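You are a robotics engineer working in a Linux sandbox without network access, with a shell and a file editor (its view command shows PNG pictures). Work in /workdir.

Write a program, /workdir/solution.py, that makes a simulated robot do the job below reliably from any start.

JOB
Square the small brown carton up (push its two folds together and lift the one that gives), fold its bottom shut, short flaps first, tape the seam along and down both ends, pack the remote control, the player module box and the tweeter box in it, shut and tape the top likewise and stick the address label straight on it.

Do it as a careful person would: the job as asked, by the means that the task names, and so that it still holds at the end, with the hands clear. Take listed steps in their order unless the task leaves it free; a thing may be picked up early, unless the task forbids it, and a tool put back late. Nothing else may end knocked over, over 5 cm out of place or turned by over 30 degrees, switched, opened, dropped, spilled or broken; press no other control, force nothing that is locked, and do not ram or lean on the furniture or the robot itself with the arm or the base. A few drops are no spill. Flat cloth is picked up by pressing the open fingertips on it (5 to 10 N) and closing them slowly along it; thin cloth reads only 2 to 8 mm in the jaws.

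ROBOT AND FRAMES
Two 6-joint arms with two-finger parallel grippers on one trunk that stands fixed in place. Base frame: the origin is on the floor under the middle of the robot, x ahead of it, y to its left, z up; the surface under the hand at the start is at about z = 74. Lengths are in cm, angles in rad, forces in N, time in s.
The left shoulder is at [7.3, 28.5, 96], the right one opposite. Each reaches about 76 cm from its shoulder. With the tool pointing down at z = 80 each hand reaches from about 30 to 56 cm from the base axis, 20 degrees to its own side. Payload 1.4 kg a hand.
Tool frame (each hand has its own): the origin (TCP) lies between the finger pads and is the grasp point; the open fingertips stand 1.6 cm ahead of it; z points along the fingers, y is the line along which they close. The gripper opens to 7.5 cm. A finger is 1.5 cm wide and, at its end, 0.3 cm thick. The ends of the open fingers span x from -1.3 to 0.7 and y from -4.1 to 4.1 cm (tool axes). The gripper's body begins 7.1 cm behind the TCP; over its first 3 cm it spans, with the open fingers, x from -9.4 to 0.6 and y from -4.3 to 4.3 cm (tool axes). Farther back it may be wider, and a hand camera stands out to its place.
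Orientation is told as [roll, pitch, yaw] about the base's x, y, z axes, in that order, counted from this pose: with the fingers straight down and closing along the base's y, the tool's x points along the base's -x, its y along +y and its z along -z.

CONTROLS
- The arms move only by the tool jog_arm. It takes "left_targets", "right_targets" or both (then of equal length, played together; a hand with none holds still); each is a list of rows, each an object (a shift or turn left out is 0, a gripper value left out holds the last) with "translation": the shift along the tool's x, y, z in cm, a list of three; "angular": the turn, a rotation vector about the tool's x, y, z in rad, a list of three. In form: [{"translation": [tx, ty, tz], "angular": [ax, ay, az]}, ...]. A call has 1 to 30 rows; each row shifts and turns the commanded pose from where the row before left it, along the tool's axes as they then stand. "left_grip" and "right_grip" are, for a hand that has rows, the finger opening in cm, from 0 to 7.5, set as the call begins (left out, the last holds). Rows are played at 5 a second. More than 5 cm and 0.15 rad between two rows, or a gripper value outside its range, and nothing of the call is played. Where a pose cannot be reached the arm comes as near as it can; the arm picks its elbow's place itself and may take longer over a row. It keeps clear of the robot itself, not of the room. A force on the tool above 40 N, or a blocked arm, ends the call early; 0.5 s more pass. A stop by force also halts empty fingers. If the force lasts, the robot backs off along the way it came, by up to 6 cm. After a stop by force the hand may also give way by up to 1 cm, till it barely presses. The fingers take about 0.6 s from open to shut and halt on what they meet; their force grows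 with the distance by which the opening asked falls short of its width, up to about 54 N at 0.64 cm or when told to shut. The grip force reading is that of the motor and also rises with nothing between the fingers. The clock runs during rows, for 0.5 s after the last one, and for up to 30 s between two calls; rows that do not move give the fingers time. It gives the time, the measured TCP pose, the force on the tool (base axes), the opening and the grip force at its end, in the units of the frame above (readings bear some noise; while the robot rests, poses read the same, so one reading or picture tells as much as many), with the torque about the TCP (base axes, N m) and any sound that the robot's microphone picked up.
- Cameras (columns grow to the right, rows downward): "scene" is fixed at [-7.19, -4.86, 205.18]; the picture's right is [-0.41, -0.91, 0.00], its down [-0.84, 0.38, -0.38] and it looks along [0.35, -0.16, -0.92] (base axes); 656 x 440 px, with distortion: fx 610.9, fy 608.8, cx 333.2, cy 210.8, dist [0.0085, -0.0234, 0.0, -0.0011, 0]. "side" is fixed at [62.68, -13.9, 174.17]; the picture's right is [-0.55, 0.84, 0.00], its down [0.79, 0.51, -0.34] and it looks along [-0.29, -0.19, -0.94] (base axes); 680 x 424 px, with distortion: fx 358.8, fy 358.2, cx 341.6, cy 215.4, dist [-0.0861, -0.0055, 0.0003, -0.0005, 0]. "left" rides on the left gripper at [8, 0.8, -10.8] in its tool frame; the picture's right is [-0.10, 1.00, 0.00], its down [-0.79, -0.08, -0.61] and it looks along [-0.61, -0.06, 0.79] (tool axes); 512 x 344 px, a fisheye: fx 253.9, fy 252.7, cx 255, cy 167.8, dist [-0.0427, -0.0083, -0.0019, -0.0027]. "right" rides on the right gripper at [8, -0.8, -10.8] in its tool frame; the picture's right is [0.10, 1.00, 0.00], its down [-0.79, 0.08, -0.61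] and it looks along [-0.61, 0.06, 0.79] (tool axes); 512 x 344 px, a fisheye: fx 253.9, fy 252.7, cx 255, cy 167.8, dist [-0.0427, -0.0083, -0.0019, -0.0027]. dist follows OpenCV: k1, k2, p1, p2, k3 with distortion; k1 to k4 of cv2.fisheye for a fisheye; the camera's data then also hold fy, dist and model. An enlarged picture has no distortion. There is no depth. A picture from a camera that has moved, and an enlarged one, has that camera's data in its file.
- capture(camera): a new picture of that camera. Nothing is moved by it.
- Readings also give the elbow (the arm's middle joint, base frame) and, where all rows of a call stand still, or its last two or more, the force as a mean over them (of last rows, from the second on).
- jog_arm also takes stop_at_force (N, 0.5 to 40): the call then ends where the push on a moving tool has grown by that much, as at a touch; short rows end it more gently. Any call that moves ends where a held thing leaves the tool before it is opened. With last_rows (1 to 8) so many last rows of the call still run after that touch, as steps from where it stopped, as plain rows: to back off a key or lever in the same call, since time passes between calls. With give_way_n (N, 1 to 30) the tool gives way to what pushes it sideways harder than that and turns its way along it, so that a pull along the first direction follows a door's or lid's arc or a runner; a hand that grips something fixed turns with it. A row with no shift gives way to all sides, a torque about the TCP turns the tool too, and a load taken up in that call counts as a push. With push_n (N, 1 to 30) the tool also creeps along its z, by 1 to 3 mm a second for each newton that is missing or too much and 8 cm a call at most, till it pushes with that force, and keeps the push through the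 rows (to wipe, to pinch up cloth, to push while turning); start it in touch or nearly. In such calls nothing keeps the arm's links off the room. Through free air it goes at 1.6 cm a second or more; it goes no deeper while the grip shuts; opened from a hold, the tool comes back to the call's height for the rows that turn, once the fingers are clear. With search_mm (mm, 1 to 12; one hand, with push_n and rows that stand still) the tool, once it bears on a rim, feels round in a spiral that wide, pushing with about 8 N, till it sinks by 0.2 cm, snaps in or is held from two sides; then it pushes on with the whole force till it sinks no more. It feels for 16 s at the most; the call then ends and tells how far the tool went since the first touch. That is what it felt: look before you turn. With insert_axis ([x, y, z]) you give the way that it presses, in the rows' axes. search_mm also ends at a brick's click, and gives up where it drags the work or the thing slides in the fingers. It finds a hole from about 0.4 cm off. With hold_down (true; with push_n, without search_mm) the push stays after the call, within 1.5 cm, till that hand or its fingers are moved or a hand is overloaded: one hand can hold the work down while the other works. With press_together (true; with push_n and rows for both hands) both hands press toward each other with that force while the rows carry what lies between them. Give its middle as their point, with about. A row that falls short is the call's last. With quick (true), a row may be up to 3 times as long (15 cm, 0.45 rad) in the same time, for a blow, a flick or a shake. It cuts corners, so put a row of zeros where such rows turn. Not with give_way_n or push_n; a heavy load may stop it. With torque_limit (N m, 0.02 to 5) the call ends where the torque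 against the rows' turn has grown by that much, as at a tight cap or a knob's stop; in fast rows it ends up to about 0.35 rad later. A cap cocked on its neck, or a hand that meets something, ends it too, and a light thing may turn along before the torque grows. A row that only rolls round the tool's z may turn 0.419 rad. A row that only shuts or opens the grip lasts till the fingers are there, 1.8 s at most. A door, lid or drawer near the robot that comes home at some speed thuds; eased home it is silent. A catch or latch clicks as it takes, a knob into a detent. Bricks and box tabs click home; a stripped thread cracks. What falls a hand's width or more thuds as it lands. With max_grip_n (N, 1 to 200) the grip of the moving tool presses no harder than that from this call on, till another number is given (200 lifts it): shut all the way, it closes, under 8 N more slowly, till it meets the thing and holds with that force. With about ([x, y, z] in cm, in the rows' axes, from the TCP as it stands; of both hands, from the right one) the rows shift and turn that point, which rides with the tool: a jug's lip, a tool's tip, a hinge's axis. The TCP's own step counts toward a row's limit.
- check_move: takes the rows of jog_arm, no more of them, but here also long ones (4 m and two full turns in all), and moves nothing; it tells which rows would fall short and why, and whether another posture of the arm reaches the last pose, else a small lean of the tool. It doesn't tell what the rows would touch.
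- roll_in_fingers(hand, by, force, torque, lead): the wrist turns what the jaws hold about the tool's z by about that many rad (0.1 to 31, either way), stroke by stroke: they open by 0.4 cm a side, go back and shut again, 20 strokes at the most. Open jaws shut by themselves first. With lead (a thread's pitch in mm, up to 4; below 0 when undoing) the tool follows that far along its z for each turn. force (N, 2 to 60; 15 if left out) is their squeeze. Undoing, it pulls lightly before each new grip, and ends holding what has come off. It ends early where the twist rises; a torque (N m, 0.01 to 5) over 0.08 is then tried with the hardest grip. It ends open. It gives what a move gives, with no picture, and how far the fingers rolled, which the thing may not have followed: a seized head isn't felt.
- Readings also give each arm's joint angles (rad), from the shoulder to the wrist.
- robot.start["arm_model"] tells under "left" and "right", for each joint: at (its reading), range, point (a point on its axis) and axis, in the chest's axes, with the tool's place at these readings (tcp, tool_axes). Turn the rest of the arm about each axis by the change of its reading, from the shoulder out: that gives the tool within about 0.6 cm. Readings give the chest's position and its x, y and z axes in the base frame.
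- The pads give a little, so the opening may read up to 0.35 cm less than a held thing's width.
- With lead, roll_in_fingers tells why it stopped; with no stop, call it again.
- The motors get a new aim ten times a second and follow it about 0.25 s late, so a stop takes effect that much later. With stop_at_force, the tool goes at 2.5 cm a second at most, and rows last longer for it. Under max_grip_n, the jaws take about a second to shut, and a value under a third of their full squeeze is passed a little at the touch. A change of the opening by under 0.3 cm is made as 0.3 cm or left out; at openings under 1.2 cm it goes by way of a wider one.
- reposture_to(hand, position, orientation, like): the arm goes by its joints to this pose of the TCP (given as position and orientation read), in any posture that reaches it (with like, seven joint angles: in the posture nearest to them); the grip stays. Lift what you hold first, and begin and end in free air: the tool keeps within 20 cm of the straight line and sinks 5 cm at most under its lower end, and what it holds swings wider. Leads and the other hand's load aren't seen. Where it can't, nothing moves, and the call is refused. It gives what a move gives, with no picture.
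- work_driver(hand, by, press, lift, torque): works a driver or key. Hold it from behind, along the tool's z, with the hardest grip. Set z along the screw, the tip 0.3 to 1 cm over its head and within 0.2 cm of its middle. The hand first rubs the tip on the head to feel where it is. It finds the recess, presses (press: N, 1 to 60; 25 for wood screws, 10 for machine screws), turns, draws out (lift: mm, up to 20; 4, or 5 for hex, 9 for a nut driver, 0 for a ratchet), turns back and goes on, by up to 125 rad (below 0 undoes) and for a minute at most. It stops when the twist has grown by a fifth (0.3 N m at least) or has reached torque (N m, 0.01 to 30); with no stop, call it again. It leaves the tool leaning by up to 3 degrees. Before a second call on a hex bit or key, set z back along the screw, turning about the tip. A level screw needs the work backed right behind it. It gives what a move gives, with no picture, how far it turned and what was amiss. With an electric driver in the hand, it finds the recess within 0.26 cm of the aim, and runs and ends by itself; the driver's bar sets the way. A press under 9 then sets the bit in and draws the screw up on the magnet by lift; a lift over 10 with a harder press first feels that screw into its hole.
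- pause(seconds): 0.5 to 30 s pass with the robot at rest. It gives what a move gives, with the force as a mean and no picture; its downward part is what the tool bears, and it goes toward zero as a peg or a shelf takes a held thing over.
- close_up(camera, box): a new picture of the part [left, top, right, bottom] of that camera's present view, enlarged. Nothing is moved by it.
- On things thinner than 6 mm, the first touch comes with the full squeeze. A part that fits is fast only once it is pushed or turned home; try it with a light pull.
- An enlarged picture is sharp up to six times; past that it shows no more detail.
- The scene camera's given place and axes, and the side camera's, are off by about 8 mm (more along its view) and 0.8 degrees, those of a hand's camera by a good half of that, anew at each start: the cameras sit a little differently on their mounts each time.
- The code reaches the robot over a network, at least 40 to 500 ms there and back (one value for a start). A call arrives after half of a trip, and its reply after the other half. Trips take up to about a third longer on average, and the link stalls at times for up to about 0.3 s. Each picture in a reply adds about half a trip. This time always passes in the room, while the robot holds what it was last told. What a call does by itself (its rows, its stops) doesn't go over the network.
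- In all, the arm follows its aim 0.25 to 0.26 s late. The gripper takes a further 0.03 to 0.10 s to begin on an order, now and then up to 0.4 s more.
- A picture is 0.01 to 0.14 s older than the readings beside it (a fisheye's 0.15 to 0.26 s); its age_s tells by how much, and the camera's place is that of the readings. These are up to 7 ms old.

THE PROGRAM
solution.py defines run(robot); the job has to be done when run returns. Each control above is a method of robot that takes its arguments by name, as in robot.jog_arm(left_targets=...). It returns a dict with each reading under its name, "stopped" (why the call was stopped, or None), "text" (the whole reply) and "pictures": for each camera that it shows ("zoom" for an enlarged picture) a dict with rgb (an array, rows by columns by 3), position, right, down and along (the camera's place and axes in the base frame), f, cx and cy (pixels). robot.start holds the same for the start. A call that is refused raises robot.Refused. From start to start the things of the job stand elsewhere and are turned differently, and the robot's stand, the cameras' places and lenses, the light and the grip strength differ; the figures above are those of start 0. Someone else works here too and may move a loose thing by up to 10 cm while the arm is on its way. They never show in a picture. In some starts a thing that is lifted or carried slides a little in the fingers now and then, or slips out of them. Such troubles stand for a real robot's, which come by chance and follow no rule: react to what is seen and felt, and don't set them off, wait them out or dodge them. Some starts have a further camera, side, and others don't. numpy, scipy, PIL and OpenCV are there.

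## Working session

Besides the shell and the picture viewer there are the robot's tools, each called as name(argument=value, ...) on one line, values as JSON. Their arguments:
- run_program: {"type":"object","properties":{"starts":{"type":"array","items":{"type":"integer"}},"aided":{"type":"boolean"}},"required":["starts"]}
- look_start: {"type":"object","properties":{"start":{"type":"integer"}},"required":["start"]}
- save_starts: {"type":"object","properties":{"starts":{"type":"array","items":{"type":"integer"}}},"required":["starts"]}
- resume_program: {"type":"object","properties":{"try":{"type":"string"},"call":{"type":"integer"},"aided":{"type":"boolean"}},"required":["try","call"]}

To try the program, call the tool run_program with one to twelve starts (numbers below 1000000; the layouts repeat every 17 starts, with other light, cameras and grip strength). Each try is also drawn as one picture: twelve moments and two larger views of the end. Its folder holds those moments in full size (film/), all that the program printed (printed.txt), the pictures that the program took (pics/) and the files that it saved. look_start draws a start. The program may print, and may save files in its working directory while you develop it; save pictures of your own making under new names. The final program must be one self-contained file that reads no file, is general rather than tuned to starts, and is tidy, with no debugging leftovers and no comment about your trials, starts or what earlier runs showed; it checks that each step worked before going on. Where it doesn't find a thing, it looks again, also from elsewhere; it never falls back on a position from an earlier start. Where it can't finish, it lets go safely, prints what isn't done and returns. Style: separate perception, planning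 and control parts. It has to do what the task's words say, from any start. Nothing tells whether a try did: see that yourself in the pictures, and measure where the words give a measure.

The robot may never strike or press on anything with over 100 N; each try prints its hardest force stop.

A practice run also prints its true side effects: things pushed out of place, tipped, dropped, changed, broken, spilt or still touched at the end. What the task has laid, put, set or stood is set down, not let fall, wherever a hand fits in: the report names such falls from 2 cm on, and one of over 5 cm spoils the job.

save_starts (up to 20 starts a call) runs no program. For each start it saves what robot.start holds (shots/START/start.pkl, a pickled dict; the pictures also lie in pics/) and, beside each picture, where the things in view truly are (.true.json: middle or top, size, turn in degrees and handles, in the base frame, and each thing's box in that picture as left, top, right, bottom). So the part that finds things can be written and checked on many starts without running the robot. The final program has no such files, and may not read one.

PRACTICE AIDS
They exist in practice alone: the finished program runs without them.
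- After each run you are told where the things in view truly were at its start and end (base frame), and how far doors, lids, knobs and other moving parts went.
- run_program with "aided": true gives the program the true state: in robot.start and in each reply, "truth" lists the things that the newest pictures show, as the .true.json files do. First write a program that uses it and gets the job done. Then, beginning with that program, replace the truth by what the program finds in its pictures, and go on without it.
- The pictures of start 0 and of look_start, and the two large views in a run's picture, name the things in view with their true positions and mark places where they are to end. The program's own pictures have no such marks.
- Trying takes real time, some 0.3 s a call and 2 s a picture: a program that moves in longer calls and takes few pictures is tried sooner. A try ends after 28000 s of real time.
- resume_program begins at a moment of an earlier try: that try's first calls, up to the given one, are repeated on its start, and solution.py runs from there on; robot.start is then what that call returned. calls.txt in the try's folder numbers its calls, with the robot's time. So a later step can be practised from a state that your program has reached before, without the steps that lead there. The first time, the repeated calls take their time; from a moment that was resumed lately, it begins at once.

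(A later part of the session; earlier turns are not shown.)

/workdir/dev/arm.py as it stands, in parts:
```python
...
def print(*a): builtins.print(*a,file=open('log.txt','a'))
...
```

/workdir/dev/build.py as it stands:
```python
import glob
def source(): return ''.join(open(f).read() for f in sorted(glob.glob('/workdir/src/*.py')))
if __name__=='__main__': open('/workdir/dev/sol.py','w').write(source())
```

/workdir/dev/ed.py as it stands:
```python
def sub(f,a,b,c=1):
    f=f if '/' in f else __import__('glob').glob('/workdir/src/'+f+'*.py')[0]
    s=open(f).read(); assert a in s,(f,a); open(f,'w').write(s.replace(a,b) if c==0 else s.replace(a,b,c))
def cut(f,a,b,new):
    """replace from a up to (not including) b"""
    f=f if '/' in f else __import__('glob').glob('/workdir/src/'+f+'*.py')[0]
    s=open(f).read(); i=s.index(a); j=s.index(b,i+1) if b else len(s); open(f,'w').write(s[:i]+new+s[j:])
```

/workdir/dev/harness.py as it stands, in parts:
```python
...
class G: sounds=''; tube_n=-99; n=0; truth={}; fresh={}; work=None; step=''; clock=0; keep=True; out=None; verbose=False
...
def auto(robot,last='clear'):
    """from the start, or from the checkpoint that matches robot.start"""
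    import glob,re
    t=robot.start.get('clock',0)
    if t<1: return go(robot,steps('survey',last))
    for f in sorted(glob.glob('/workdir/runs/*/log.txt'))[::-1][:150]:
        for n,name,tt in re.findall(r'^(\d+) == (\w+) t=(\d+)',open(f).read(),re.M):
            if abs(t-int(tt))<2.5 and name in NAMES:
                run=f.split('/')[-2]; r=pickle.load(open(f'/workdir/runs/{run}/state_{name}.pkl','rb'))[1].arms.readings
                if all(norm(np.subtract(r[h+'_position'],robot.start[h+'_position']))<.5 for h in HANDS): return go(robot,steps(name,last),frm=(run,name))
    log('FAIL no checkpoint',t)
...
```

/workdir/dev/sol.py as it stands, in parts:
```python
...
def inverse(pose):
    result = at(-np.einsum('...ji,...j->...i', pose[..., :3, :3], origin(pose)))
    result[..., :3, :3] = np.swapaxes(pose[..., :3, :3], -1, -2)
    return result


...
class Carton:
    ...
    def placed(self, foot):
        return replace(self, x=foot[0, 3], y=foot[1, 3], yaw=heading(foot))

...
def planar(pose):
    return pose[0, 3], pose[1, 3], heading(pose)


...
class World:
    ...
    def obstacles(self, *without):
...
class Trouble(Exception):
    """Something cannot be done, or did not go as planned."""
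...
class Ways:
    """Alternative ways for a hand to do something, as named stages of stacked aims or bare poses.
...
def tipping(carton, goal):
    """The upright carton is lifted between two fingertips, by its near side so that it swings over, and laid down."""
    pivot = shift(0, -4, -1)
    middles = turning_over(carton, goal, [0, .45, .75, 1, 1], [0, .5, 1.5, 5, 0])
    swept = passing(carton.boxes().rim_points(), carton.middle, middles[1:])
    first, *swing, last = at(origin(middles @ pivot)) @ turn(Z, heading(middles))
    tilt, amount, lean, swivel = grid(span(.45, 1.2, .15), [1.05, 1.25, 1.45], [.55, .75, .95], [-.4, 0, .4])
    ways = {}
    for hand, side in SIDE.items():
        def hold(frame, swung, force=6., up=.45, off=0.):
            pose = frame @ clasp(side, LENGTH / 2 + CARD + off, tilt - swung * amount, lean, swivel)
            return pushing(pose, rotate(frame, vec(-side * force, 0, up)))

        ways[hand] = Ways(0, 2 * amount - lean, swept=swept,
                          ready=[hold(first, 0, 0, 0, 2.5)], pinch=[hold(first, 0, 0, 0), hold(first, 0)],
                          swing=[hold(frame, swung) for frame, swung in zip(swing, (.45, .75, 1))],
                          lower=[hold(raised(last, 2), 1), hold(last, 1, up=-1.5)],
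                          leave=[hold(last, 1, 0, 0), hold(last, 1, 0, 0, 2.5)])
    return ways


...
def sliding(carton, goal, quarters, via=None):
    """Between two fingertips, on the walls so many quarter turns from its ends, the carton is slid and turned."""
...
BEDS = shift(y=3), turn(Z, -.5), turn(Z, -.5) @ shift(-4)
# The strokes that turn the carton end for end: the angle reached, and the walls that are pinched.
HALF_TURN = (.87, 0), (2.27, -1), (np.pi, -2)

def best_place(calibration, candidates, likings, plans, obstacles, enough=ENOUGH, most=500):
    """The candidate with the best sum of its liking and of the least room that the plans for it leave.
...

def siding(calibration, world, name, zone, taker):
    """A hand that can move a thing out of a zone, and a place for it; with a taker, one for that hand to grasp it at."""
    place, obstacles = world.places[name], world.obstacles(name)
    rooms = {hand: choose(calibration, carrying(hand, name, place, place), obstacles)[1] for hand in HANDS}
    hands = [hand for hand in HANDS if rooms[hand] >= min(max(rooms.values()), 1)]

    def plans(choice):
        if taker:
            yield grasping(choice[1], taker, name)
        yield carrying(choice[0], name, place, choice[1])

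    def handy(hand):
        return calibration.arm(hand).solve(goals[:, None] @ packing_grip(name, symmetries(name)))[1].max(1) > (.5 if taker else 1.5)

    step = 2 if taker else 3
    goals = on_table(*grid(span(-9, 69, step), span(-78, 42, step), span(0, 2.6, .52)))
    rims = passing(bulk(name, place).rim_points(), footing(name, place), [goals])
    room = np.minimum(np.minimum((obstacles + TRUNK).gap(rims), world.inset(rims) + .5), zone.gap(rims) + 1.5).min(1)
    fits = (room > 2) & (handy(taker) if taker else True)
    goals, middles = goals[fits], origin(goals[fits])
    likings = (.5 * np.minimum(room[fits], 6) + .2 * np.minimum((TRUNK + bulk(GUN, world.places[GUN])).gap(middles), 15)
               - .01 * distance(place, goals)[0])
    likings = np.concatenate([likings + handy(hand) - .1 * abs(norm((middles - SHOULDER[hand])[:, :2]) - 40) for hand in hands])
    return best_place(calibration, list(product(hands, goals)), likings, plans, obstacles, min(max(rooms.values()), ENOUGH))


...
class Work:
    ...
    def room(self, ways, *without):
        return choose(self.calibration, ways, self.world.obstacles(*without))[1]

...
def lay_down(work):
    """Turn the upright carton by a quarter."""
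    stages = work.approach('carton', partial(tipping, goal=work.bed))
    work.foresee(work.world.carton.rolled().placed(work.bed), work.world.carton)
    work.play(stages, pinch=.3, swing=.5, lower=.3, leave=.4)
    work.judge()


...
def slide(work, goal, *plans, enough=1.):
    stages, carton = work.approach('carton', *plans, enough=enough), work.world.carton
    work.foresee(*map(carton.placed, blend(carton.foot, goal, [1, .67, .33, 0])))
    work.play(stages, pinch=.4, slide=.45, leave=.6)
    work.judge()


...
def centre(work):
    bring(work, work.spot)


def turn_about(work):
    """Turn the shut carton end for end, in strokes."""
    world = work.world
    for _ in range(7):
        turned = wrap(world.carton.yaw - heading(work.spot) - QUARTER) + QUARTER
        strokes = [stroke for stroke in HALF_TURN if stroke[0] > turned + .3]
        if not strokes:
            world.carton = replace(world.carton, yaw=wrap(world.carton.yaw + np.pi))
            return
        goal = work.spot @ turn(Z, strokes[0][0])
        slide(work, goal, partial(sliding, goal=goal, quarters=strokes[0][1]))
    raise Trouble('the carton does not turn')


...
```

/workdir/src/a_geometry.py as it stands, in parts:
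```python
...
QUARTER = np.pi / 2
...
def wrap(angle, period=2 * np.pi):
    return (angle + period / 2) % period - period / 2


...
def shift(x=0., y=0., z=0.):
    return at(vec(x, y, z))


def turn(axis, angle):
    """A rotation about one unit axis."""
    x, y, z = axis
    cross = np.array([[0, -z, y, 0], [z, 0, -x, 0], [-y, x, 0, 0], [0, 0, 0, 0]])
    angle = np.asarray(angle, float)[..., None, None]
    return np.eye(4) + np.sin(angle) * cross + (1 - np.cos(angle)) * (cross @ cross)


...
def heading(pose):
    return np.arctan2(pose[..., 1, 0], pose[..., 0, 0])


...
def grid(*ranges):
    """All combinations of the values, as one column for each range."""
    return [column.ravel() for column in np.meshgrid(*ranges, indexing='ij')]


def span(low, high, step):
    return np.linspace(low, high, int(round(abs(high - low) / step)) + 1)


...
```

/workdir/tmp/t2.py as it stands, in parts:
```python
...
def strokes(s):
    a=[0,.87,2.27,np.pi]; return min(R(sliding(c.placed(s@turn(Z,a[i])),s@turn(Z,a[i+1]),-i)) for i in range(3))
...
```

resume_program(try="074_start15", call=447, aided=true)

```text
start 15: the program ran to its end; ended at 884 s after 0 calls; force stops 0; side effects: none; picture: runs/076_start15/film.png
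truly, at the start (base frame, cm): small brown carton middle [25.0, -25.4, 74.2], turned -127.0 degrees; remote control middle [37.1, -13.5, 74.9], turned -136.0 degrees; small brown carton inside top [21.7, -22.8, 81.3], turned -127.0 degrees; player module box middle [29.7, -3.7, 75.4], turned -137.0 degrees; tweeter box middle [42.3, -5.2, 75.8], turned -125.0 degrees; address label middle [49.8, -10.9, 81.5], turned -142.0 degrees; small brown carton left top flap middle [33.2, -27.8, 74.8], turned to 0.0 degrees (shut 90.0, open 0.0); small brown carton front top flap middle [31.7, -30.4, 74.2], turned to 0.0 degrees (shut 90.0, open 0.0); small brown carton left wall middle [26.8, -23.0, 74.8], turned to 2.0 degrees (shut 90.0, open 0.0); small brown carton back top flap middle [23.3, -41.6, 75.1], turned to 0.0 degrees (shut 90.0, open 0.0); small brown carton back wall middle [16.6, -36.6, 75.1], turned to 178.0 degrees (shut 90.0, open 0.0); small brown carton left bottom flap middle [20.5, -18.2, 74.8], turned to 0.0 degrees (shut 90.0, open 0.0); small brown carton front bottom flap middle [18.3, -20.3, 74.2], turned to 0.0 degrees (shut 90.0, open 0.0); small brown carton back bottom flap middle [9.9, -31.5, 75.1], turned to 0.0 degrees (shut 90.0, open 0.0); carton leaflet middle [31.6, -58.6, 87.3], turned -139.0 degrees; label feeder middle [51.8, -13.5, 77.7], turned -142.0 degrees
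truly, at the end (base frame, cm): small brown carton middle [41.0, -21.3, 85.9], turned 97.0 degrees; remote control middle [56.9, -32.9, 74.9], turned -2.0 degrees; small brown carton inside top [33.9, -22.2, 90.1], turned 97.0 degrees; player module box middle [41.7, 9.3, 75.4], turned -31.0 degrees; tweeter box middle [-2.4, -74.9, 75.8], turned -121.0 degrees; address label middle [49.8, -10.9, 81.5], turned -142.0 degrees; small brown carton right bottom flap middle [33.0, -15.5, 90.3], turned to 90.0 degrees (shut 90.0, open 0.0); small brown carton left bottom flap middle [34.7, -28.7, 90.3], turned to 90.0 degrees (shut 90.0, open 0.0); small brown carton right wall middle [32.6, -12.0, 85.9], turned to 89.2 degrees (shut 90.0, open 0.0); small brown carton left wall middle [35.1, -32.2, 85.9], turned to 89.2 degrees (shut 90.0, open 0.0); small brown carton back bottom flap middle [30.2, -22.5, 90.7], turned to 90.3 degrees (shut 90.0, open 0.0); small brown carton front bottom flap middle [37.4, -21.8, 90.7], turned to 90.3 degrees (shut 90.0, open 0.0); small brown carton back wall middle [26.7, -22.9, 85.9], turned to 90.8 degrees (shut 90.0, open 0.0); small brown carton right top flap middle [32.6, -12.0, 77.9], turned to -0.1 degrees (shut 90.0, open 0.0); small brown carton left top flap middle [35.1, -32.1, 77.9], turned to 1.2 degrees (shut 90.0, open 0.0); small brown carton back top flap middle [26.7, -22.9, 77.5], turned to -0.1 degrees (shut 90.0, open 0.0)
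truly, parts that move: small brown carton left top flap turns from 90 (shut) to 0 (open) degrees: 0 at the start, 0 to 4 on the way, 1.2 at the end; small brown carton front top flap turns from 90 (shut) to 0 (open) degrees: 0 at the start, -1.6 to 2.8 on the way, 0.8 at the end; small brown carton left wall turns from 90 (shut) to 0 (open) degrees: 2 at the start, 2 to 135 on the way, 89.2 at the end; small brown carton back top flap turns from 90 (shut) to 0 (open) degrees: 0 at the start, -0.1 to 3.1 on the way, -0.1 at the end; small brown carton back wall turns from 90 (shut) to 0 (open) degrees: 178 at the start, 45 to 178 on the way, 90.8 at the end; small brown carton left bottom flap turns from 90 (shut) to 0 (open) degrees: 0 at the start, 0 to 129.8 on the way, 90 at the end; small brown carton front bottom flap turns from 90 (shut) to 0 (open) degrees: 0 at the start, -0.8 to 90.3 on the way, 90.3 at the end; small brown carton back bottom flap turns from 90 (shut) to 0 (open) degrees: 0 at the start, -6.9 to 90.4 on the way, 90.3 at the end
```

```bash
cd /workdir; for r in runs/075* runs/076*; do echo $r; cut -c1-150 $r/log.txt | head -24; done
```

```text
runs/075_start58
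524 == up2 t=763 cpu=1
532 pinch [36.4 -20 12] y100 r89 l [-0.3 0.1 -0] r [-0.1 0 -0.1]
533 [37.8 -19.3 14.3] y102 r58 l [-0.3 0.4 -0.1] r [-0.4 -0 0.3]
534 [40 -18.5 13.7] y108 r45 l [-0 -0 -0] r [-0.5 0.6 0.9]
535 swing [41.7 -18.1 13.4] y107 r38 l [0.1 0 0.1] r [-0.5 0.5 0.7]
536 lower [38.5 -19 7.4] y103 r0 l [-0.2 0.1 -0.1] r [-0.9 -0.4 0.1]
537 leave [38.6 -19.1 7.4] y103 r0 l [-0.1 0.2 -0.2] r [-0.2 -0.1 -0]
541 tight up2 carto settle -0.16 l:self:ready0@16
551 [37.7 -18.9 11.4] y103 r-10 l [-0.3 0.2 -1]
552 [35.2 -19.1 12.1] y103 r-33 l [-0.4 0.1 -1.2]
553 [33.8 -19.3 10.8] y102 r-50 l [-0.5 0.1 -1.2]
554 [33.5 -19.2 8.3] y101 r-72 l [-0.6 0.1 -0.9]
555 swing [33.8 -19.7 7] y100 r-73 l [-0.3 0.1 -0.3]
559 leave [35.3 -19.4 5] y100 r-90 l [-0.1 0.1 -0.3]
563 == end t=821 cpu=10
runs/076_start15
0 FAIL no checkpoint 883.30
```

```bash
cd /workdir && python3 - <<'E'
import sys; sys.path.insert(0,'dev')
from ed import *
sub('d2','grid(span(.45, 1.2, .15), [1.05, 1.25, 1.45], [.55, .75, .95], [-.4, 0, .4])','grid(span(.3, 1.2, .15), span(.45, 1.45, .2), [.55, .75, .95], [-.4, 0, .4])')
sub('d2',"Ways(0, 2 * amount - lean, swept=swept,","Ways(0, -3 * (1.5 - amount) ** 2 - lean, swept=swept,")
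sub('d3',"""# The strokes that turn the carton end for end: the angle reached, and the walls that are pinched.
HALF_TURN = (.87, 0), (2.27, -1), (np.pi, -2)""","""# The angles that the strokes reach, as a rule, when the carton is turned end for end.
HALF_TURN = .87, 2.27, np.pi""")
sub('d3','def siding(','''def turning_stroke(calibration, world, spot, turned):
    """The next place of a carton that has been turned so far on the work spot, and the walls to pinch for it."""
    carton = world.carton

    def walls(first, last):
        return -np.unique(np.rint((first + last) / np.pi + [-.3, .3]))

    def plans(choice):
        goal, quarters, angle = choice
        yield sliding(carton, goal, quarters)
        for further in [further for further in HALF_TURN if further > angle + .3][:1]:
            yield [sliding(carton.placed(goal), goal @ turn(Z, further - angle), next_walls) for next_walls in walls(angle, further)]

    usual = next(angle for angle in HALF_TURN if angle > turned + .3)
    choices, likings = zip(*(((spot @ shift(x, y) @ turn(Z, angle), quarters, angle), -.2 * np.hypot(x, y) - 1.5 * abs(angle - usual))
                             for angle in (usual, *np.linspace(turned, min(turned + 1.6, np.pi), 5))
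                             for quarters in walls(turned, angle) for x, y in product(span(-6, 6, 2), span(-4, 4, 2))))
    return best_place(calibration, choices, np.array(likings), plans, world.obstacles('carton'), 1.2)[:2]


def siding(''')
cut('g3','def turn_about',None,'''def turn_about(work):
    """Turn the shut carton end for end, in strokes."""
    world = work.world
    for _ in range(8):
        turned = wrap(world.carton.yaw - heading(work.spot) - QUARTER) + QUARTER
        if turned >= np.pi - .3:
            world.carton = replace(world.carton, yaw=wrap(world.carton.yaw + np.pi))
            return
        goal, quarters = turning_stroke(work.calibration, world, work.spot, turned)
        slide(work, goal, partial(sliding, goal=goal, quarters=quarters))
    raise Trouble('the carton does not turn')
''')
sub('g3','''    """Turn the upright carton by a quarter."""
''','''    """Turn the upright carton by a quarter."""
    centre(work)
''')
sub('dev/harness.py','abs(t-int(tt))<2.5','abs(t-int(tt))<6')
E
sed -n 1,99p src/g2_things.py; grep -n "def span" -A4 src/a_geometry.py
```

```text
# =============================================================================
# The job: taking things and putting them down
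# =============================================================================

GOODS_GRIP, GUN_GRIP, LABEL_GRIP = 12, 200, 15


def load_of(name, foot, opening):
    """A thing as a load in jaws so far open. A box that has tumbled may be held by other faces than usual."""
    if name == GUN:
        return Load(name, foot, HANDLE_WIDTH, place_balls(GUN_LYING, GUN_BALLS), GUN_WEIGHT, apply(GUN_LYING, GUN_BALANCE))
    length, _, height = size = GOODS[name][0]
    width = size[np.argmin(abs(size - opening))]
    return Load(name, foot, width, np.array([[x, 0, height / 2, 2.4] for x in (2 - length / 2, 0, length / 2 - 2)]), .8)


def pick_up(work, hand, name, plan, busy=False):
    """Take a thing by a plan, whose stages are returned. If it slides in the fingers, it is taken anew."""
    arms, places, blocked = work.arms, work.world.places, []
    for _ in range(4):
        stages = work.approach(name, lambda place: shunning(plan(place), blocked), busy=busy)
        expected, opening = places[name], arms.opening(hand)
        work.play(stages, lower=.25)
        work.glance(name, 0)
        if arms.miss(hand)[2] > .8:
            blocked.append(arms.aims[hand].pose)
        elif distance(expected, places[name])[0] < 1.3:
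            held = inverse(arms.aims[hand].pose) @ expected
            arms.loads[hand] = load_of(name, held, arms.shut(GUN_GRIP if name == GUN else GOODS_GRIP, hand))
            if arms.holds(hand):
                work.world.held.add(name)
                work.world.lost.discard(name)
                work.play(stages, lift=.4)
                if not has_slid(work.regard(hand), held):
                    return stages
                put_down(work, hand, expected, busy)
                continue
            work.release(hand, places[name], opening)
        work.play(stages, ready=1)
        work.review()
        work.glance('carton')
        work.world.lost.add(name)
        work.look(name, stay=busy)
    raise Trouble(f'the {name} cannot be picked up')


def has_slid(load, before):
    apart, turned = distance(inverse(before), inverse(load.pose))
    return max(apart, 8 * turned) > (1.3 if load.name == GUN else 2.4)


def put_down(work, hand, place, busy=False):
    work.go_to(laying(hand, work.regard(hand), place), {hand: 0}, busy)
    stages = chosen(laying(hand, work.regard(hand), place), {hand: 0})
    work.play(stages, set_down=.4)
    work.release(hand, place, work.arms.opening(hand) + 2.4)
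    work.play(stages, leave=.7)


def set_aside(work, name, zone=Boxes(), taker=None):
    hand, goal = siding(work.calibration, work.world, name, zone, taker)
    stages = pick_up(work, hand, name, lambda place: carrying(hand, name, place, goal))
    landing = stages['set_down'][hand][-1].pose @ work.arms.loads[hand].pose
    put_down(work, hand, goal @ turn(Z, np.pi * (landing[:3, 0] @ goal[:3, 0] < 0)) @ RESTS[name][rest_of(name, landing)])


def make_way(work, name, ways):
    """Set aside the one of the goods that most hinders these ways to work on a thing. Tells whether any did."""
    world = work.world
    numbers, free = choose(work.calibration, ways, world.obstacles(name, *GOODS))
    rooms = {other: work.room(ways, name, *GOODS.keys() - {other}) for other in world.goods() if other not in {name, *work.immovable}}
    if not rooms or min(rooms.values()) > min(free - .5, .5):
        return False
    hindrance, before = min(rooms, key=rooms.get), work.immovable
    work.immovable = before | {name, hindrance}
    set_aside(work, hindrance, footprint(work.calibration, ways, numbers) + work_zone(work.spot))
    work.immovable = before
    return True


def let_go(work):
    """Draw the hands back from whatever they touch, and put back what they still hold. A label has to stay in the hand."""
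    arms = work.arms
    for hand in HANDS:
        pose = arms.pose(hand)
        if hand in arms.loads and not arms.holds(hand):
            work.world.lost |= {arms.loads[hand].name} - {'label'}
            work.release(hand, on_table(*planar(pose @ arms.loads[hand].pose)), 2.5)
        arms.move({hand: [pose]}, .5)
        if hand not in arms.loads and .1 < arms.opening(hand) < 1:
            arms.grip({hand: 2.5})
    for hand in HANDS:
        work.play(work.plan(backing_off(hand, arms.pose(hand), arms.opening(hand))), leave=.5)
        arms.trim(hand)
    for hand, load in list(arms.loads.items()):
        if load.name != 'label':
            put_down(work, hand, work.world.places[load.name])
123:def span(low, high, step):
124-    return np.linspace(low, high, int(round(abs(high - low) / step)) + 1)
125-
126-
127-class Boxes:
```

```bash
cd /workdir && cat src/g4_tape.py src/g5_pack.py
```

```text
# =============================================================================
# The job: shutting and taping
# =============================================================================

# How the upper flaps come to rest when they are let go, after each step of shutting them.
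RESTING_FLAPS = OPEN, (0., 1.1, 0., 1.1), (.5, 1.47, 0., 1.47), (.55, 1.5, .5, 1.5), (.85, 1.53, .85, 1.53), SHUT


def tuck(work):
    """Fold the short flaps in. The right hand stays on them; the stages of its plan are returned."""
    arms, world = work.arms, work.world
    short = work.approach('carton', tucking)
    work.play(short, lower=.4)
    arms.push(short['fold'], 4.5)
    work.play(short, ease=.4)
    arms.move({RIGHT: short['leave'][RIGHT]}, .6)
    world.carton = replace(world.carton, shear=QUARTER)
    work.check_flaps({LEFT_END: 1.8, RIGHT_END: 1.08})
    holder = work.plan(holding(world.carton))
    for _ in range(3):
        arms.move(holder['ready'], grips={RIGHT: WIDE_OPEN})
        work.play(holder, fold=.35)
        work.expect({RIGHT_END: QUARTER})
        aside = apply(inverse(world.carton.foot) @ arms.pose(RIGHT), TIP)[0]
        if abs(aside) < .5:
            break
        displace(holder, RIGHT, at(rotate(world.carton.foot, -aside * X)))
    arms.move({LEFT: short['leave'][LEFT]}, .6)
    world.carton = world.carton.folded({LEFT_END: QUARTER})
    return holder


def crease(work, holder=None):
    """Bend the long flaps so far that they stay over the short ones."""
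    arms, world = work.arms, work.world
    near = work.approach('carton', creasing, busy=bool(holder))
    work.play(near, reach=.5)
    pinch_flaps(work, CREASE_GRIP, LEFT)
    work.play(near, start=.6)
    if arms.miss(LEFT)[2] > 1.2:
        raise Trouble('the near flap jams on a short one')
    if holder:
        work.play(holder, leave=.6)
    work.play(near, finish=.6)
    world.carton = world.carton.folded({NEAR: CREASED})
    far = work.approach('carton', creasing_far, busy=True)
    work.play(far, touch=.4)
    arms.push(near['brace'] | far['fold'], 5)
    arms.move(near['back'] | far['leave'], .5)
    arms.grip({LEFT: 2.5})
    work.play(near, leave=.6)
    seen = work.check_flaps(dict(enumerate(RESTING_FLAPS[3])))
    world.carton = world.carton.folded({FAR: seen[FAR]})


def shut(work):
    """Fold the long flaps flat. The left hand stays on them; the stages of its plan are returned."""
    arms, world, far = work.arms, work.world, None
    if world.carton.flaps[FAR] < NEARLY_SHUT:
        far = work.approach('carton', closing_far)
        work.play(far, touch=.4)
        arms.push(far['fold'], 4)
        arms.move({LEFT: far['leave'][LEFT]})
        world.carton = world.carton.folded({FAR: QUARTER})
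    lid = work.approach('carton', pressing, busy=bool(far))
    work.play(lid, lower=.5)
    if world.carton.flaps[NEAR] < NEARLY_SHUT:
        arms.push(lid['fold'], 4.5)
    work.play(lid, press=.5)
    if norm(arms.miss(LEFT)[:2]) > 2.5 or not .1 < arms.miss(LEFT)[2] < 2:
        raise Trouble('the long flaps do not lie flat')
    if far:
        arms.move({RIGHT: far['leave'][RIGHT]}, .7)
    work.check_flaps(dict(enumerate(SHUT)))
    return lid


def lies_at(place, goal):
    apart, turned = distance(place, goal)
    return apart < 2 and turned < .15


def shift_gun(work, plan, goal):
    arms = work.arms
    stages = work.approach(GUN, partial(plan, goal=goal))
    work.play(stages, lower=.4)
    arms.shut(30, RIGHT)
    if plan is righting:
        work.world.lost.add(GUN)
    arms.move({RIGHT: [raised(aim.pose, arms.miss(RIGHT)[2]) for aim in stages['slide'][RIGHT]]}, .4)
    work.world.places[GUN] = goal
    arms.grip({RIGHT: arms.opening(RIGHT) + 3})
    work.play(stages, leave=.5)


def ready_gun(work):
    """See to it that the gun lies hub up, near its home and off the work spot, so that it can be taken for taping."""
    world, zone = work.world, work_zone(work.spot)
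    for _ in range(9):
        work.look(GUN)
        place = world.places[GUN]
        astray = distance(place, work.gun_stand)[0] > (3 if reaches_into(world, GUN, zone) else 11)
        if rest_of(GUN, place) != HUB_UP:
            shift_gun(work, righting, righting_place(work.calibration, world))
        elif work.room(taking_gun(place), GUN) < .8 and not lies_at(place, stand := gun_stand(work.calibration, world, zone, place)):
            shift_gun(work, shifting_gun, stand)
            work.gun_stand = work.gun_stand if astray else stand
        elif astray:
            work.gun_stand = gun_stand(work.calibration, world, zone, work.gun_home)
            pick_up(work, RIGHT, GUN, taking_gun)
            put_down(work, RIGHT, work.gun_stand)
        else:
            return
    raise Trouble('the tape gun cannot be laid ready')


def line_up(work, strip):
    """Bring the roller in line with the seam, as far as the fixed cameras can tell."""
    arms, foot = work.arms, work.world.carton.foot
    work.play(strip, ready=.5)
    read = arms.pose(RIGHT) @ arms.loads[RIGHT].pose
    seen = fit_carried(work.world, GUN, read, work.eyes.zoom(origin(read), 22), work.calibration)
    aside = rotate(inverse(foot), origin(seen) - origin(read))[1]
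    if abs(aside) > .6:
        displace(strip, RIGHT, at(rotate(foot, (.6 * np.sign(aside) - aside) * Y)))
        work.play(strip, ready=.5)


def start_strip(work, lid):
    """Tape up the right end wall and onto the lid. Returns the stages of the plan."""
    arms, world = work.arms, work.world
    for landing in (8.7, 8.1, 7.5):
        strip = work.plan(taping(world.carton, work.regard(RIGHT).pose, landing))
        line_up(work, strip)
        arms.move({**strip['touch'], LEFT: lid['press'][LEFT] + lid['brace'][LEFT]}, .3)
        arms.move({**strip['climb'], LEFT: lid['brace'][LEFT] + lid['press'][LEFT]}, .25)
        before = world.carton.foot
        work.glance('carton')
        displace(strip, RIGHT, world.carton.foot @ inverse(before))
        arms.move({RIGHT: strip['climb'][RIGHT][-1:]}, .4)
        work.play(strip, press=.3)
        if arms.miss(RIGHT)[2] > -2.5:
            return strip
        work.play(strip, ready=.4)
        work.glance('carton')
    raise Trouble('the roller slips off the lid')


def lay_strip(work, lid):
    """Tape up the right end wall and along the seam past its middle. The left hand holds the lid until the tape does."""
    pick_up(work, RIGHT, GUN, taking_gun, busy=True)
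    work.approach('carton', partial(taping, held=work.arms.loads[RIGHT].pose), busy=True)
    strip = start_strip(work, lid)
    work.play(lid, leave=.6)
    work.play(strip, roll=.25, cut=.5)
    put_down(work, RIGHT, work.world.places[GUN])


def is_taped(work):
    world = work.world
    if not world.carton.is_shut:
        return False
    world.carton = world.carton.folded(dict(enumerate(SHUT)))
    pictures = work.peer(apply(world.carton.top, 7 * X), rotate(world.carton.foot, X + Z))
    work.sight('carton', pictures)
    return shows_tape(world.carton, pictures)


def seal(work):
    """Shut the upper mouth, from whatever state it is in, and tape the half of the seam that is on the right."""
    world = work.world
    for _ in range(4):
        work.foresee(world.carton, *(world.carton.folded(dict(enumerate(flaps))) for flaps in RESTING_FLAPS))
        world.carton = read_flaps(world, work.judge())
        taped = is_taped(work)
        if not taped or reaches_into(world, GUN, work_zone(work.spot)):
            ready_gun(work)
        if taped:
            return
        if max(world.carton.flaps[:4]) < .3 and min(world.carton.flaps[4:]) < NEARLY_SHUT:
            true_up(work)
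        else:
            centre(work)
        if world.carton.flaps[NEAR] < .3 or min(world.carton.flaps[flap] for flap in SHORT_FLAPS) < 1.22:
            spread(work, LONG_FLAPS)
            crease(work, tuck(work))
        elif world.carton.flaps[NEAR] < .7 and world.carton.flaps[FAR] < .2:
            crease(work)
        lay_strip(work, shut(work))
    raise Trouble('the tape does not stick all along')


# =============================================================================
# The job: packing and labelling
# =============================================================================

def is_packed(work, name):
    pictures = work.peer(origin(work.world.carton.middle), Z)
    work.sight('carton', pictures)
    return shows_packed(work.world.carton, name, pictures)


def pack(work, name):
    arms, world = work.arms, work.world
    world.carton = read_flaps(world, work.judge())
    centre(work)
    for flaps in (LONG_FLAPS, SHORT_FLAPS):
        spread(work, flaps)
    if not work.glance(name) and is_packed(work, name):
        del world.places[name]
        return
    work.look(name)
    bring(work, packing_spot(work.calibration, world, name))
    stows = {hand: work.room(stowing(world.carton, hand, name), 'carton') for hand in HANDS}
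    grasps = {hand: work.room(grasping(world.places[name], hand, name), *GOODS) for hand in HANDS}
    hand = max(HANDS, key=lambda hand: (min(stows[hand], .5), grasps[hand]))
    if grasps[hand] < .3:
        set_aside(work, name, taker=hand)
    pick_up(work, hand, name, partial(grasping, hand=hand, name=name))
    held = arms.loads[hand].pose
    stages = work.approach('carton', partial(stowing, hand=hand, name=name))
    if has_slid(work.regard(hand), held):
        raise Trouble(f'the {name} slides in the fingers')
    if not arms.lower(hand, stages['lower'][hand]) or not arms.holds(hand):
        arms.move({hand: [raised(arms.pose(hand), 2), *stages['ready'][hand]]}, .4)
        raise Trouble(f'the {name} does not go into the carton')
    work.play(stages, set_down=.3)
    world.lost.add(name)
    work.release(hand, world.carton.foot, arms.opening(hand) + 1.6)
    work.play(stages, leave=.5)
    if not is_packed(work, name):
        raise Trouble(f'the {name} does not show in the carton')
    del world.places[name]


def take_label(work, hand, roll, skew):
    stages = work.approach('label', partial(peeling, hand=hand, roll=roll, skew=skew))
    work.play(stages, reach=.4)
    work.arms.shut(LABEL_GRIP, hand)
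    shape = np.array([[x, y, -.5, 1.8] for x in (-1.5, 1, 3.5) for y in (-1.5, 1.5)])
    work.arms.loads[hand] = Load('label', inverse(label_grip(0, roll, skew)), 0, shape)
    work.play(stages, peel=.3)


def lay_label(work, hand, roll, skew, half):
    arms, world = work.arms, work.world
    stages = work.approach('carton', partial(labelling, hand=hand, roll=roll, skew=skew, half=half))
    seat = label_seat(world.carton, hand, half)
    expected = raised(seat, arms.pose(hand)[2, 3] - seat[2, 3])
    seen = fit_label(world, expected, .62, [picture for picture in work.watch('carton') if picture.camera != hand], work.calibration)
    if seen is not None:
        displace(stages, hand, expected @ inverse(seen))
    elif recognise(world, 'label', work.watch('label'), work.calibration):
        work.release(hand, world.places['label'], 3)
        raise Trouble('the label stays on its feeder')
    work.play(stages, ready=.5, lay=.3, press=.4)
    work.release(hand, world.places['label'], .8)
    work.play(stages, free=.4, leave=.7)


def stuck_label(work):
    """The label's pose on the lid, or None."""
    (hand, _, _), half = work.label_hold
    pictures = work.peer(origin(work.world.carton.top), Z)
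    work.sight('carton', pictures)
    return fit_label(work.world, label_seat(work.world.carton, hand, half), 0, pictures, work.calibration)


def stick_label(work):
    world, stuck = work.world, None
    if work.label_hold and not work.arms.loads:
        stuck = stuck_label(work)
    if stuck is None:
        if not work.arms.loads:
            centre(work)
            spot, *work.label_hold = label_hold(work.calibration, world)
            bring(work, spot)
            take_label(work, *work.label_hold[0])
        lay_label(work, *work.label_hold[0], work.label_hold[1])
        stuck = stuck_label(work)
    if stuck is None:
        raise Trouble('the label does not show on the lid')
    on_lid = inverse(world.carton.top) @ stuck
    dabs = work.approach('carton', *(partial(smoothing, label=on_lid, hand=hand) for hand in (RIGHT, LEFT)))
    for stage in dabs.values():
        work.arms.move(stage, .25)
```

```bash
cd /workdir && python3 - <<'E'
import sys; sys.path.insert(0,'dev')
from ed import *
cut('d3',"    choices, likings = zip(*(((spot","\n\ndef siding",'''    strokes = [(x, y, angle, quarters) for angle in (usual, *np.linspace(turned, min(turned + 1.6, np.pi), 5))
               for x, y, quarters in product(span(-6, 6, 2), span(-4, 4, 2), walls(turned, angle))]
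    x, y, angle, quarters = np.transpose(strokes)
    likings = -.2 * np.hypot(x, y) - 1.5 * abs(angle - usual) - abs(quarters + (turned + angle) / np.pi)
    choices = list(zip(spot @ shift(x, y) @ turn(Z, angle), quarters, angle))
    return best_place(calibration, choices, likings, plans, world.obstacles('carton'), 1.2)[:2]
''')
E
python3 dev/build.py; cat > tmp/t5.py <<'E'
import sys,glob; sys.path.insert(0,'/workdir/dev')
from harness import *
for f in sorted(glob.glob('runs/074*/state_about?.pkl'))+sorted(glob.glob('runs/073*/state_about2.pkl')):
    n,w,T=pickle.load(open(f,'rb')); G.work=w; world=w.world; out=[]; t=time.process_time()
    for _ in range(8):
        turned = wrap(world.carton.yaw - heading(w.spot) - QUARTER) + QUARTER
        if turned>=np.pi-.3: break
        g,q=turning_stroke(w.calibration,world,w.spot,turned); r=w.room(sliding(world.carton,g,q),'carton')
        out.append('%.0f,%.0f,%.2f q%d r%.1f'%(*planar(inverse(w.spot)@g),q,r)); world.carton=world.carton.placed(g)
    print(f[6:-4].replace('start','').replace('/state_about','.'),*out,'%.0fs'%(time.process_time()-t),sep=' | ')
E
python3 tmp/t5.py | sed 's/-0,/0,/g; s/0,0,//g'; grep -n "^def taking_gun" -A95 src/d2_plans.py | sed 's/^[0-9]*-//'
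```

```text
74_15.1 | 0.87 q0 r1.3 | 2.27 q-1 r1.6 | 3.14 q-2 r1.7 | 1s
74_51.1 | 0.87 q0 r2.9 | 2.27 q-1 r3.0 | 3.14 q-2 r3.0 | 1s
74_51.2 | 0.87 q0 r3.0 | 2.27 q-1 r3.0 | 3.14 q-2 r3.0 | 1s
74_52.1 | 0.87 q0 r3.0 | 2.27 q-1 r3.0 | 3.14 q-2 r3.0 | 1s
74_52.2 | 0.87 q0 r2.6 | 2.27 q-1 r2.5 | 3.14 q-2 r3.0 | 1s
74_54.1 | 0.87 q0 r3.0 | 2.27 q-1 r3.0 | 3.14 q-2 r3.0 | 1s
74_54.2 | 0.87 q0 r3.0 | 2.27 q-1 r2.7 | 3.14 q-2 r2.9 | 1s
74_56.1 | 0.87 q0 r1.7 | 2.27 q-1 r3.0 | 3.14 q-2 r3.0 | 1s
74_56.2 | 0.87 q0 r1.1 | 2.27 q-1 r3.0 | 3.14 q-2 r3.0 | 1s
74_58.1 | 0.87 q0 r1.4 | 2.27 q-1 r2.7 | 3.14 q-2 r3.0 | 1s
74_58.2 | 0.87 q0 r1.4 | 2.27 q-1 r1.1 | 3.14 q-2 r1.0 | 1s
74_59.1 | 0.87 q0 r1.8 | 2.27 q-1 r1.9 | 3.14 q-2 r2.0 | 1s
74_59.2 | 0.87 q0 r1.0 | 2.27 q-1 r1.2 | 3.14 q-2 r1.8 | 1s
74_64.1 | 0.87 q0 r3.0 | 2.27 q-1 r3.0 | 3.14 q-2 r3.0 | 1s
74_64.2 | 0.87 q0 r3.0 | 2.27 q-1 r2.2 | 3.14 q-2 r3.0 | 1s
74_65.1 | 0.87 q0 r2.9 | 2.27 q-1 r3.0 | 3.14 q-2 r3.0 | 1s
74_65.2 | 0.87 q0 r2.8 | 2.27 q-1 r2.7 | 3.14 q-2 r3.0 | 1s
74_66.1 | 0.87 q0 r0.9 | 2.27 q-1 r1.5 | 3.14 q-2 r1.4 | 1s
74_66.2 | -2,-2,0.87 q0 r1.3 | 2.27 q-1 r1.4 | 3.14 q-1 r1.4 | 2s
74_67.1 | 0.87 q0 r3.0 | 2.27 q-1 r1.7 | 3.14 q-2 r1.8 | 1s
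74_67.2 | 0.87 q0 r2.9 | 2.27 q-1 r1.7 | 3.14 q-2 r1.7 | 1s
73_20.2 | 0.87 q0 r3.0 | 2.27 q-1 r2.6 | 3.14 q-2 r3.0 | 1s
73_22.2 | 0.87 q0 r1.8 | 2.27 q-1 r2.9 | 3.14 q-2 r3.0 | 1s
73_24.2 | 0.87 q0 r1.0 | 2.27 q-1 r1.2 | 3.14 q-2 r1.5 | 1s
73_30.2 | 0.87 q0 r3.0 | 2.27 q-1 r2.7 | 3.14 q-2 r3.0 | 1s
73_53.2 | 0.87 q0 r3.0 | 2.27 q-1 r2.5 | 3.14 q-2 r3.0 | 1s
73_60.2 | 0.87 q0 r3.0 | 2.27 q-1 r2.6 | 3.14 q-2 r3.0 | 1s
73_61.2 | 0.87 q0 r3.0 | 2.27 q-1 r2.5 | 3.14 q-2 r3.0 | 1s
371:def taking_gun(place):
    """The right hand lifts the gun by its handle."""
    tilt = GUN_TILT + span(-.1, .1, .1)
    grips = place @ GUN_LYING @ gun_grip(tilt)
    return {RIGHT: Ways(5, -5 * abs(tilt - GUN_TILT), ready=[raised(grips, 7)], lower=[grips], lift=[raised(grips, 8)])}


def laying(hand, load, place):
    """The hand sets its load down, just as it holds it."""
    pose = place[None] @ inverse(load.pose)
    return {hand: Ways(5, 0, ready=[raised(pose, 6)], leave=[raised(pose, 6)],
                       set_down=[raised(pose, 1), pushing(pose, -load.weight * Z, apply(load.pose, load.balance))])}


def shifting_gun(place, goal):
    """The right hand slides and turns the gun on the table by the knob on its hub."""
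    yaw, tilt = grid(span(-3, 3, .4), [0, .15, .3])
    feet = blend(place, goal, span(0, 1, .2))
    poses = [foot @ GUN_LYING @ touch(HUB, Z, posture(yaw, tilt)) for foot in feet]
    swept = passing(bulk(GUN, place).rim_points() * [1, 1, 0] + TABLE_Z * Z, place, feet[1:])
    return {RIGHT: Ways(5, -3 * tilt, swept=swept, ready=[raised(poses[0], 6)], lower=[poses[0], pushing(poses[0], -3 * Z)],
                        slide=poses, leave=[raised(poses[-1], 5)])}


def righted(place, goal):
    """Where the fallen gun comes to rest, on a level pose, after it has been tipped once."""
    return goal @ RESTS[GUN][ROLLER_UP if rest_of(GUN, place) == HUB_DOWN else HUB_UP]


def righting(place, goal):
    """The right hand drags the fallen gun, and tips it so far that it topples into the goal's way of resting.

    It grips what is uppermost, the roll or the side plate, or else the handle.
    """
    rest, shares, (first, last) = rest_of(GUN, place), span(.2, 1, .2), (footing(GUN, pose) for pose in (place, goal))
    tipped = blend(inverse(first) @ place @ GUN_LYING, inverse(last) @ goal @ GUN_LYING, shares * (.87 if rest == HUB_DOWN else .6))
    balls = place_balls(tipped, GUN_BALLS)
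    guns = [place @ GUN_LYING, *blend(first, last, shares) @ raised(tipped, .6 - (balls[..., 2] - balls[..., 3]).min(-1))]
    roll, top = {ROLLER_UP: (QUARTER, vec(3.2, -3.4)), ROLLER_DOWN: (-QUARTER, vec(3.7, 5.2))}.get(rest, (np.pi, vec(-3.4, -.55, -2.7)))
    handle, yaw, slant = grid([0, 1], [0, np.pi], span(0, 1, .2))
    grips = (at(np.where(handle[:, None], vec(-9.5 - 2 * np.cos(yaw), HANDLE_Y, -.55), top)) @ turn(X, roll)
             @ turn(Y, .4 * ((yaw > 0) | (handle == 0) & (rest != HUB_DOWN)) - slant) @ posture(yaw) @ shift(z=-.3))
    poses, swept = [gun @ grips for gun in guns], place_balls(np.array(guns[2:]), GUN_BALLS).reshape(-1, 4)[:, :3]
    return {RIGHT: Ways(WIDE_OPEN, -2 * abs(slant - .3) - abs(handle - (rest == HUB_DOWN)), swept=swept, slack=CLOSE_SLACK,
                        ready=[poses[0] @ shift(z=-6)], lower=poses[:1], slide=poses, leave=[raised(poses[-1] @ shift(z=-4.5), 1)])}


def goods_grip(name, yaw=0., tilt=0., lean=0., short=0.):
    """The tool's pose, in the frame of a thing's foot, that holds it across its width, so far short of its middle."""
    return turn(Z, yaw) @ touch(vec(-short, 0, max(GOODS[name][0][2] - 1.9, .2) + 2 * abs(lean)), Z, posture(0, tilt, lean), TIP * Z)


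def taking(name, liking, grips, **more):
    return Ways(min(GOODS[name][0][1] + 2.4, WIDE_OPEN), liking, slack=np.minimum(FINGER_SLACK, 2) + .5,
                ready=[raised(grips, 3) @ shift(z=-4)], lower=[grips], lift=[raised(grips, 4) @ shift(z=-2)], **more)


def packing_grip(name, yaw=0.):
    """A grip near one end and with the camera raised, in which the hand fits into the carton."""
    return goods_grip(name, yaw, -.3, short=max(GOODS[name][0][0] / 2 - 3.5, .8))


def grasping(place, hand, name):
    """The hand takes a thing to pack it."""
    return {hand: taking(name, 0, footing(name, place) @ packing_grip(name, symmetries(name)))}


def carrying(hand, name, place, goal, avoid=Boxes()):
    """The hand takes a thing, at a slant if need be, and sets it down elsewhere."""
    yaw, tilt, lean, short, end = grid(symmetries(name), span(-.2, 1.3, .15), span(-.3, .3, .15),
                                       GOODS[name][0][0] * np.array([0, .25, .36]), [0, np.pi])
    grips, drops = (footing(name, pose) @ goods_grip(name, yaw + turned, tilt, lean, short) for pose, turned in ((place, 0), (goal, end)))
    return {hand: taking(name, -abs(tilt) - 8 * abs(lean) - .3 * short, grips, avoid=avoid, set_down=[raised(drops, 6), drops])}


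# How far across the carton and how high in it each thing goes, in the order of packing.
BERTHS = {'remote control': vec(0, 2.9, .6), 'player module box': vec(0, -1.7, 1.), 'tweeter box': vec(0, 2.7, 2.2)}


def stowing(carton, hand, name):
    """The hand lowers a thing through the middle of the mouth, and leans to reach its berth at one side.

    Once its body is past the one short flap, it makes way for the camera.
    """
    grip, (_, across, height) = packing_grip(name), BERTHS[name] + 2 * CARD * Z
    middle = FLAP / 2 * (np.sin(carton.flaps[NEAR]) - np.sin(carton.flaps[FAR]))

    def inside(up, share=1.):
        along = np.interp(height + up + grip[2, 3], [4.5, 6.5], [-3.2, -4.5])
        lean = share * (across + 2.8) / 27
        return (carton.foot @ shift(0, middle + share * (across - middle), height + up + 2 * abs(lean)) @ turn(X, lean)
                @ turn(Z, [0, np.pi]) @ shift(along - grip[0, 3]) @ grip)

    way = [inside(19 - height, 0), inside(5, 0), inside(3.5, .5), inside(1.7)]
    return {hand: Ways(GOODS[name][0][1], 0, carton.boxes(), slack=np.full(HAND_BALLS - 1, 2.), ready=way[:1], lower=way[1:],
                       set_down=[pushing(inside(0), -1.5 * Z)], leave=way[::-1])}
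```

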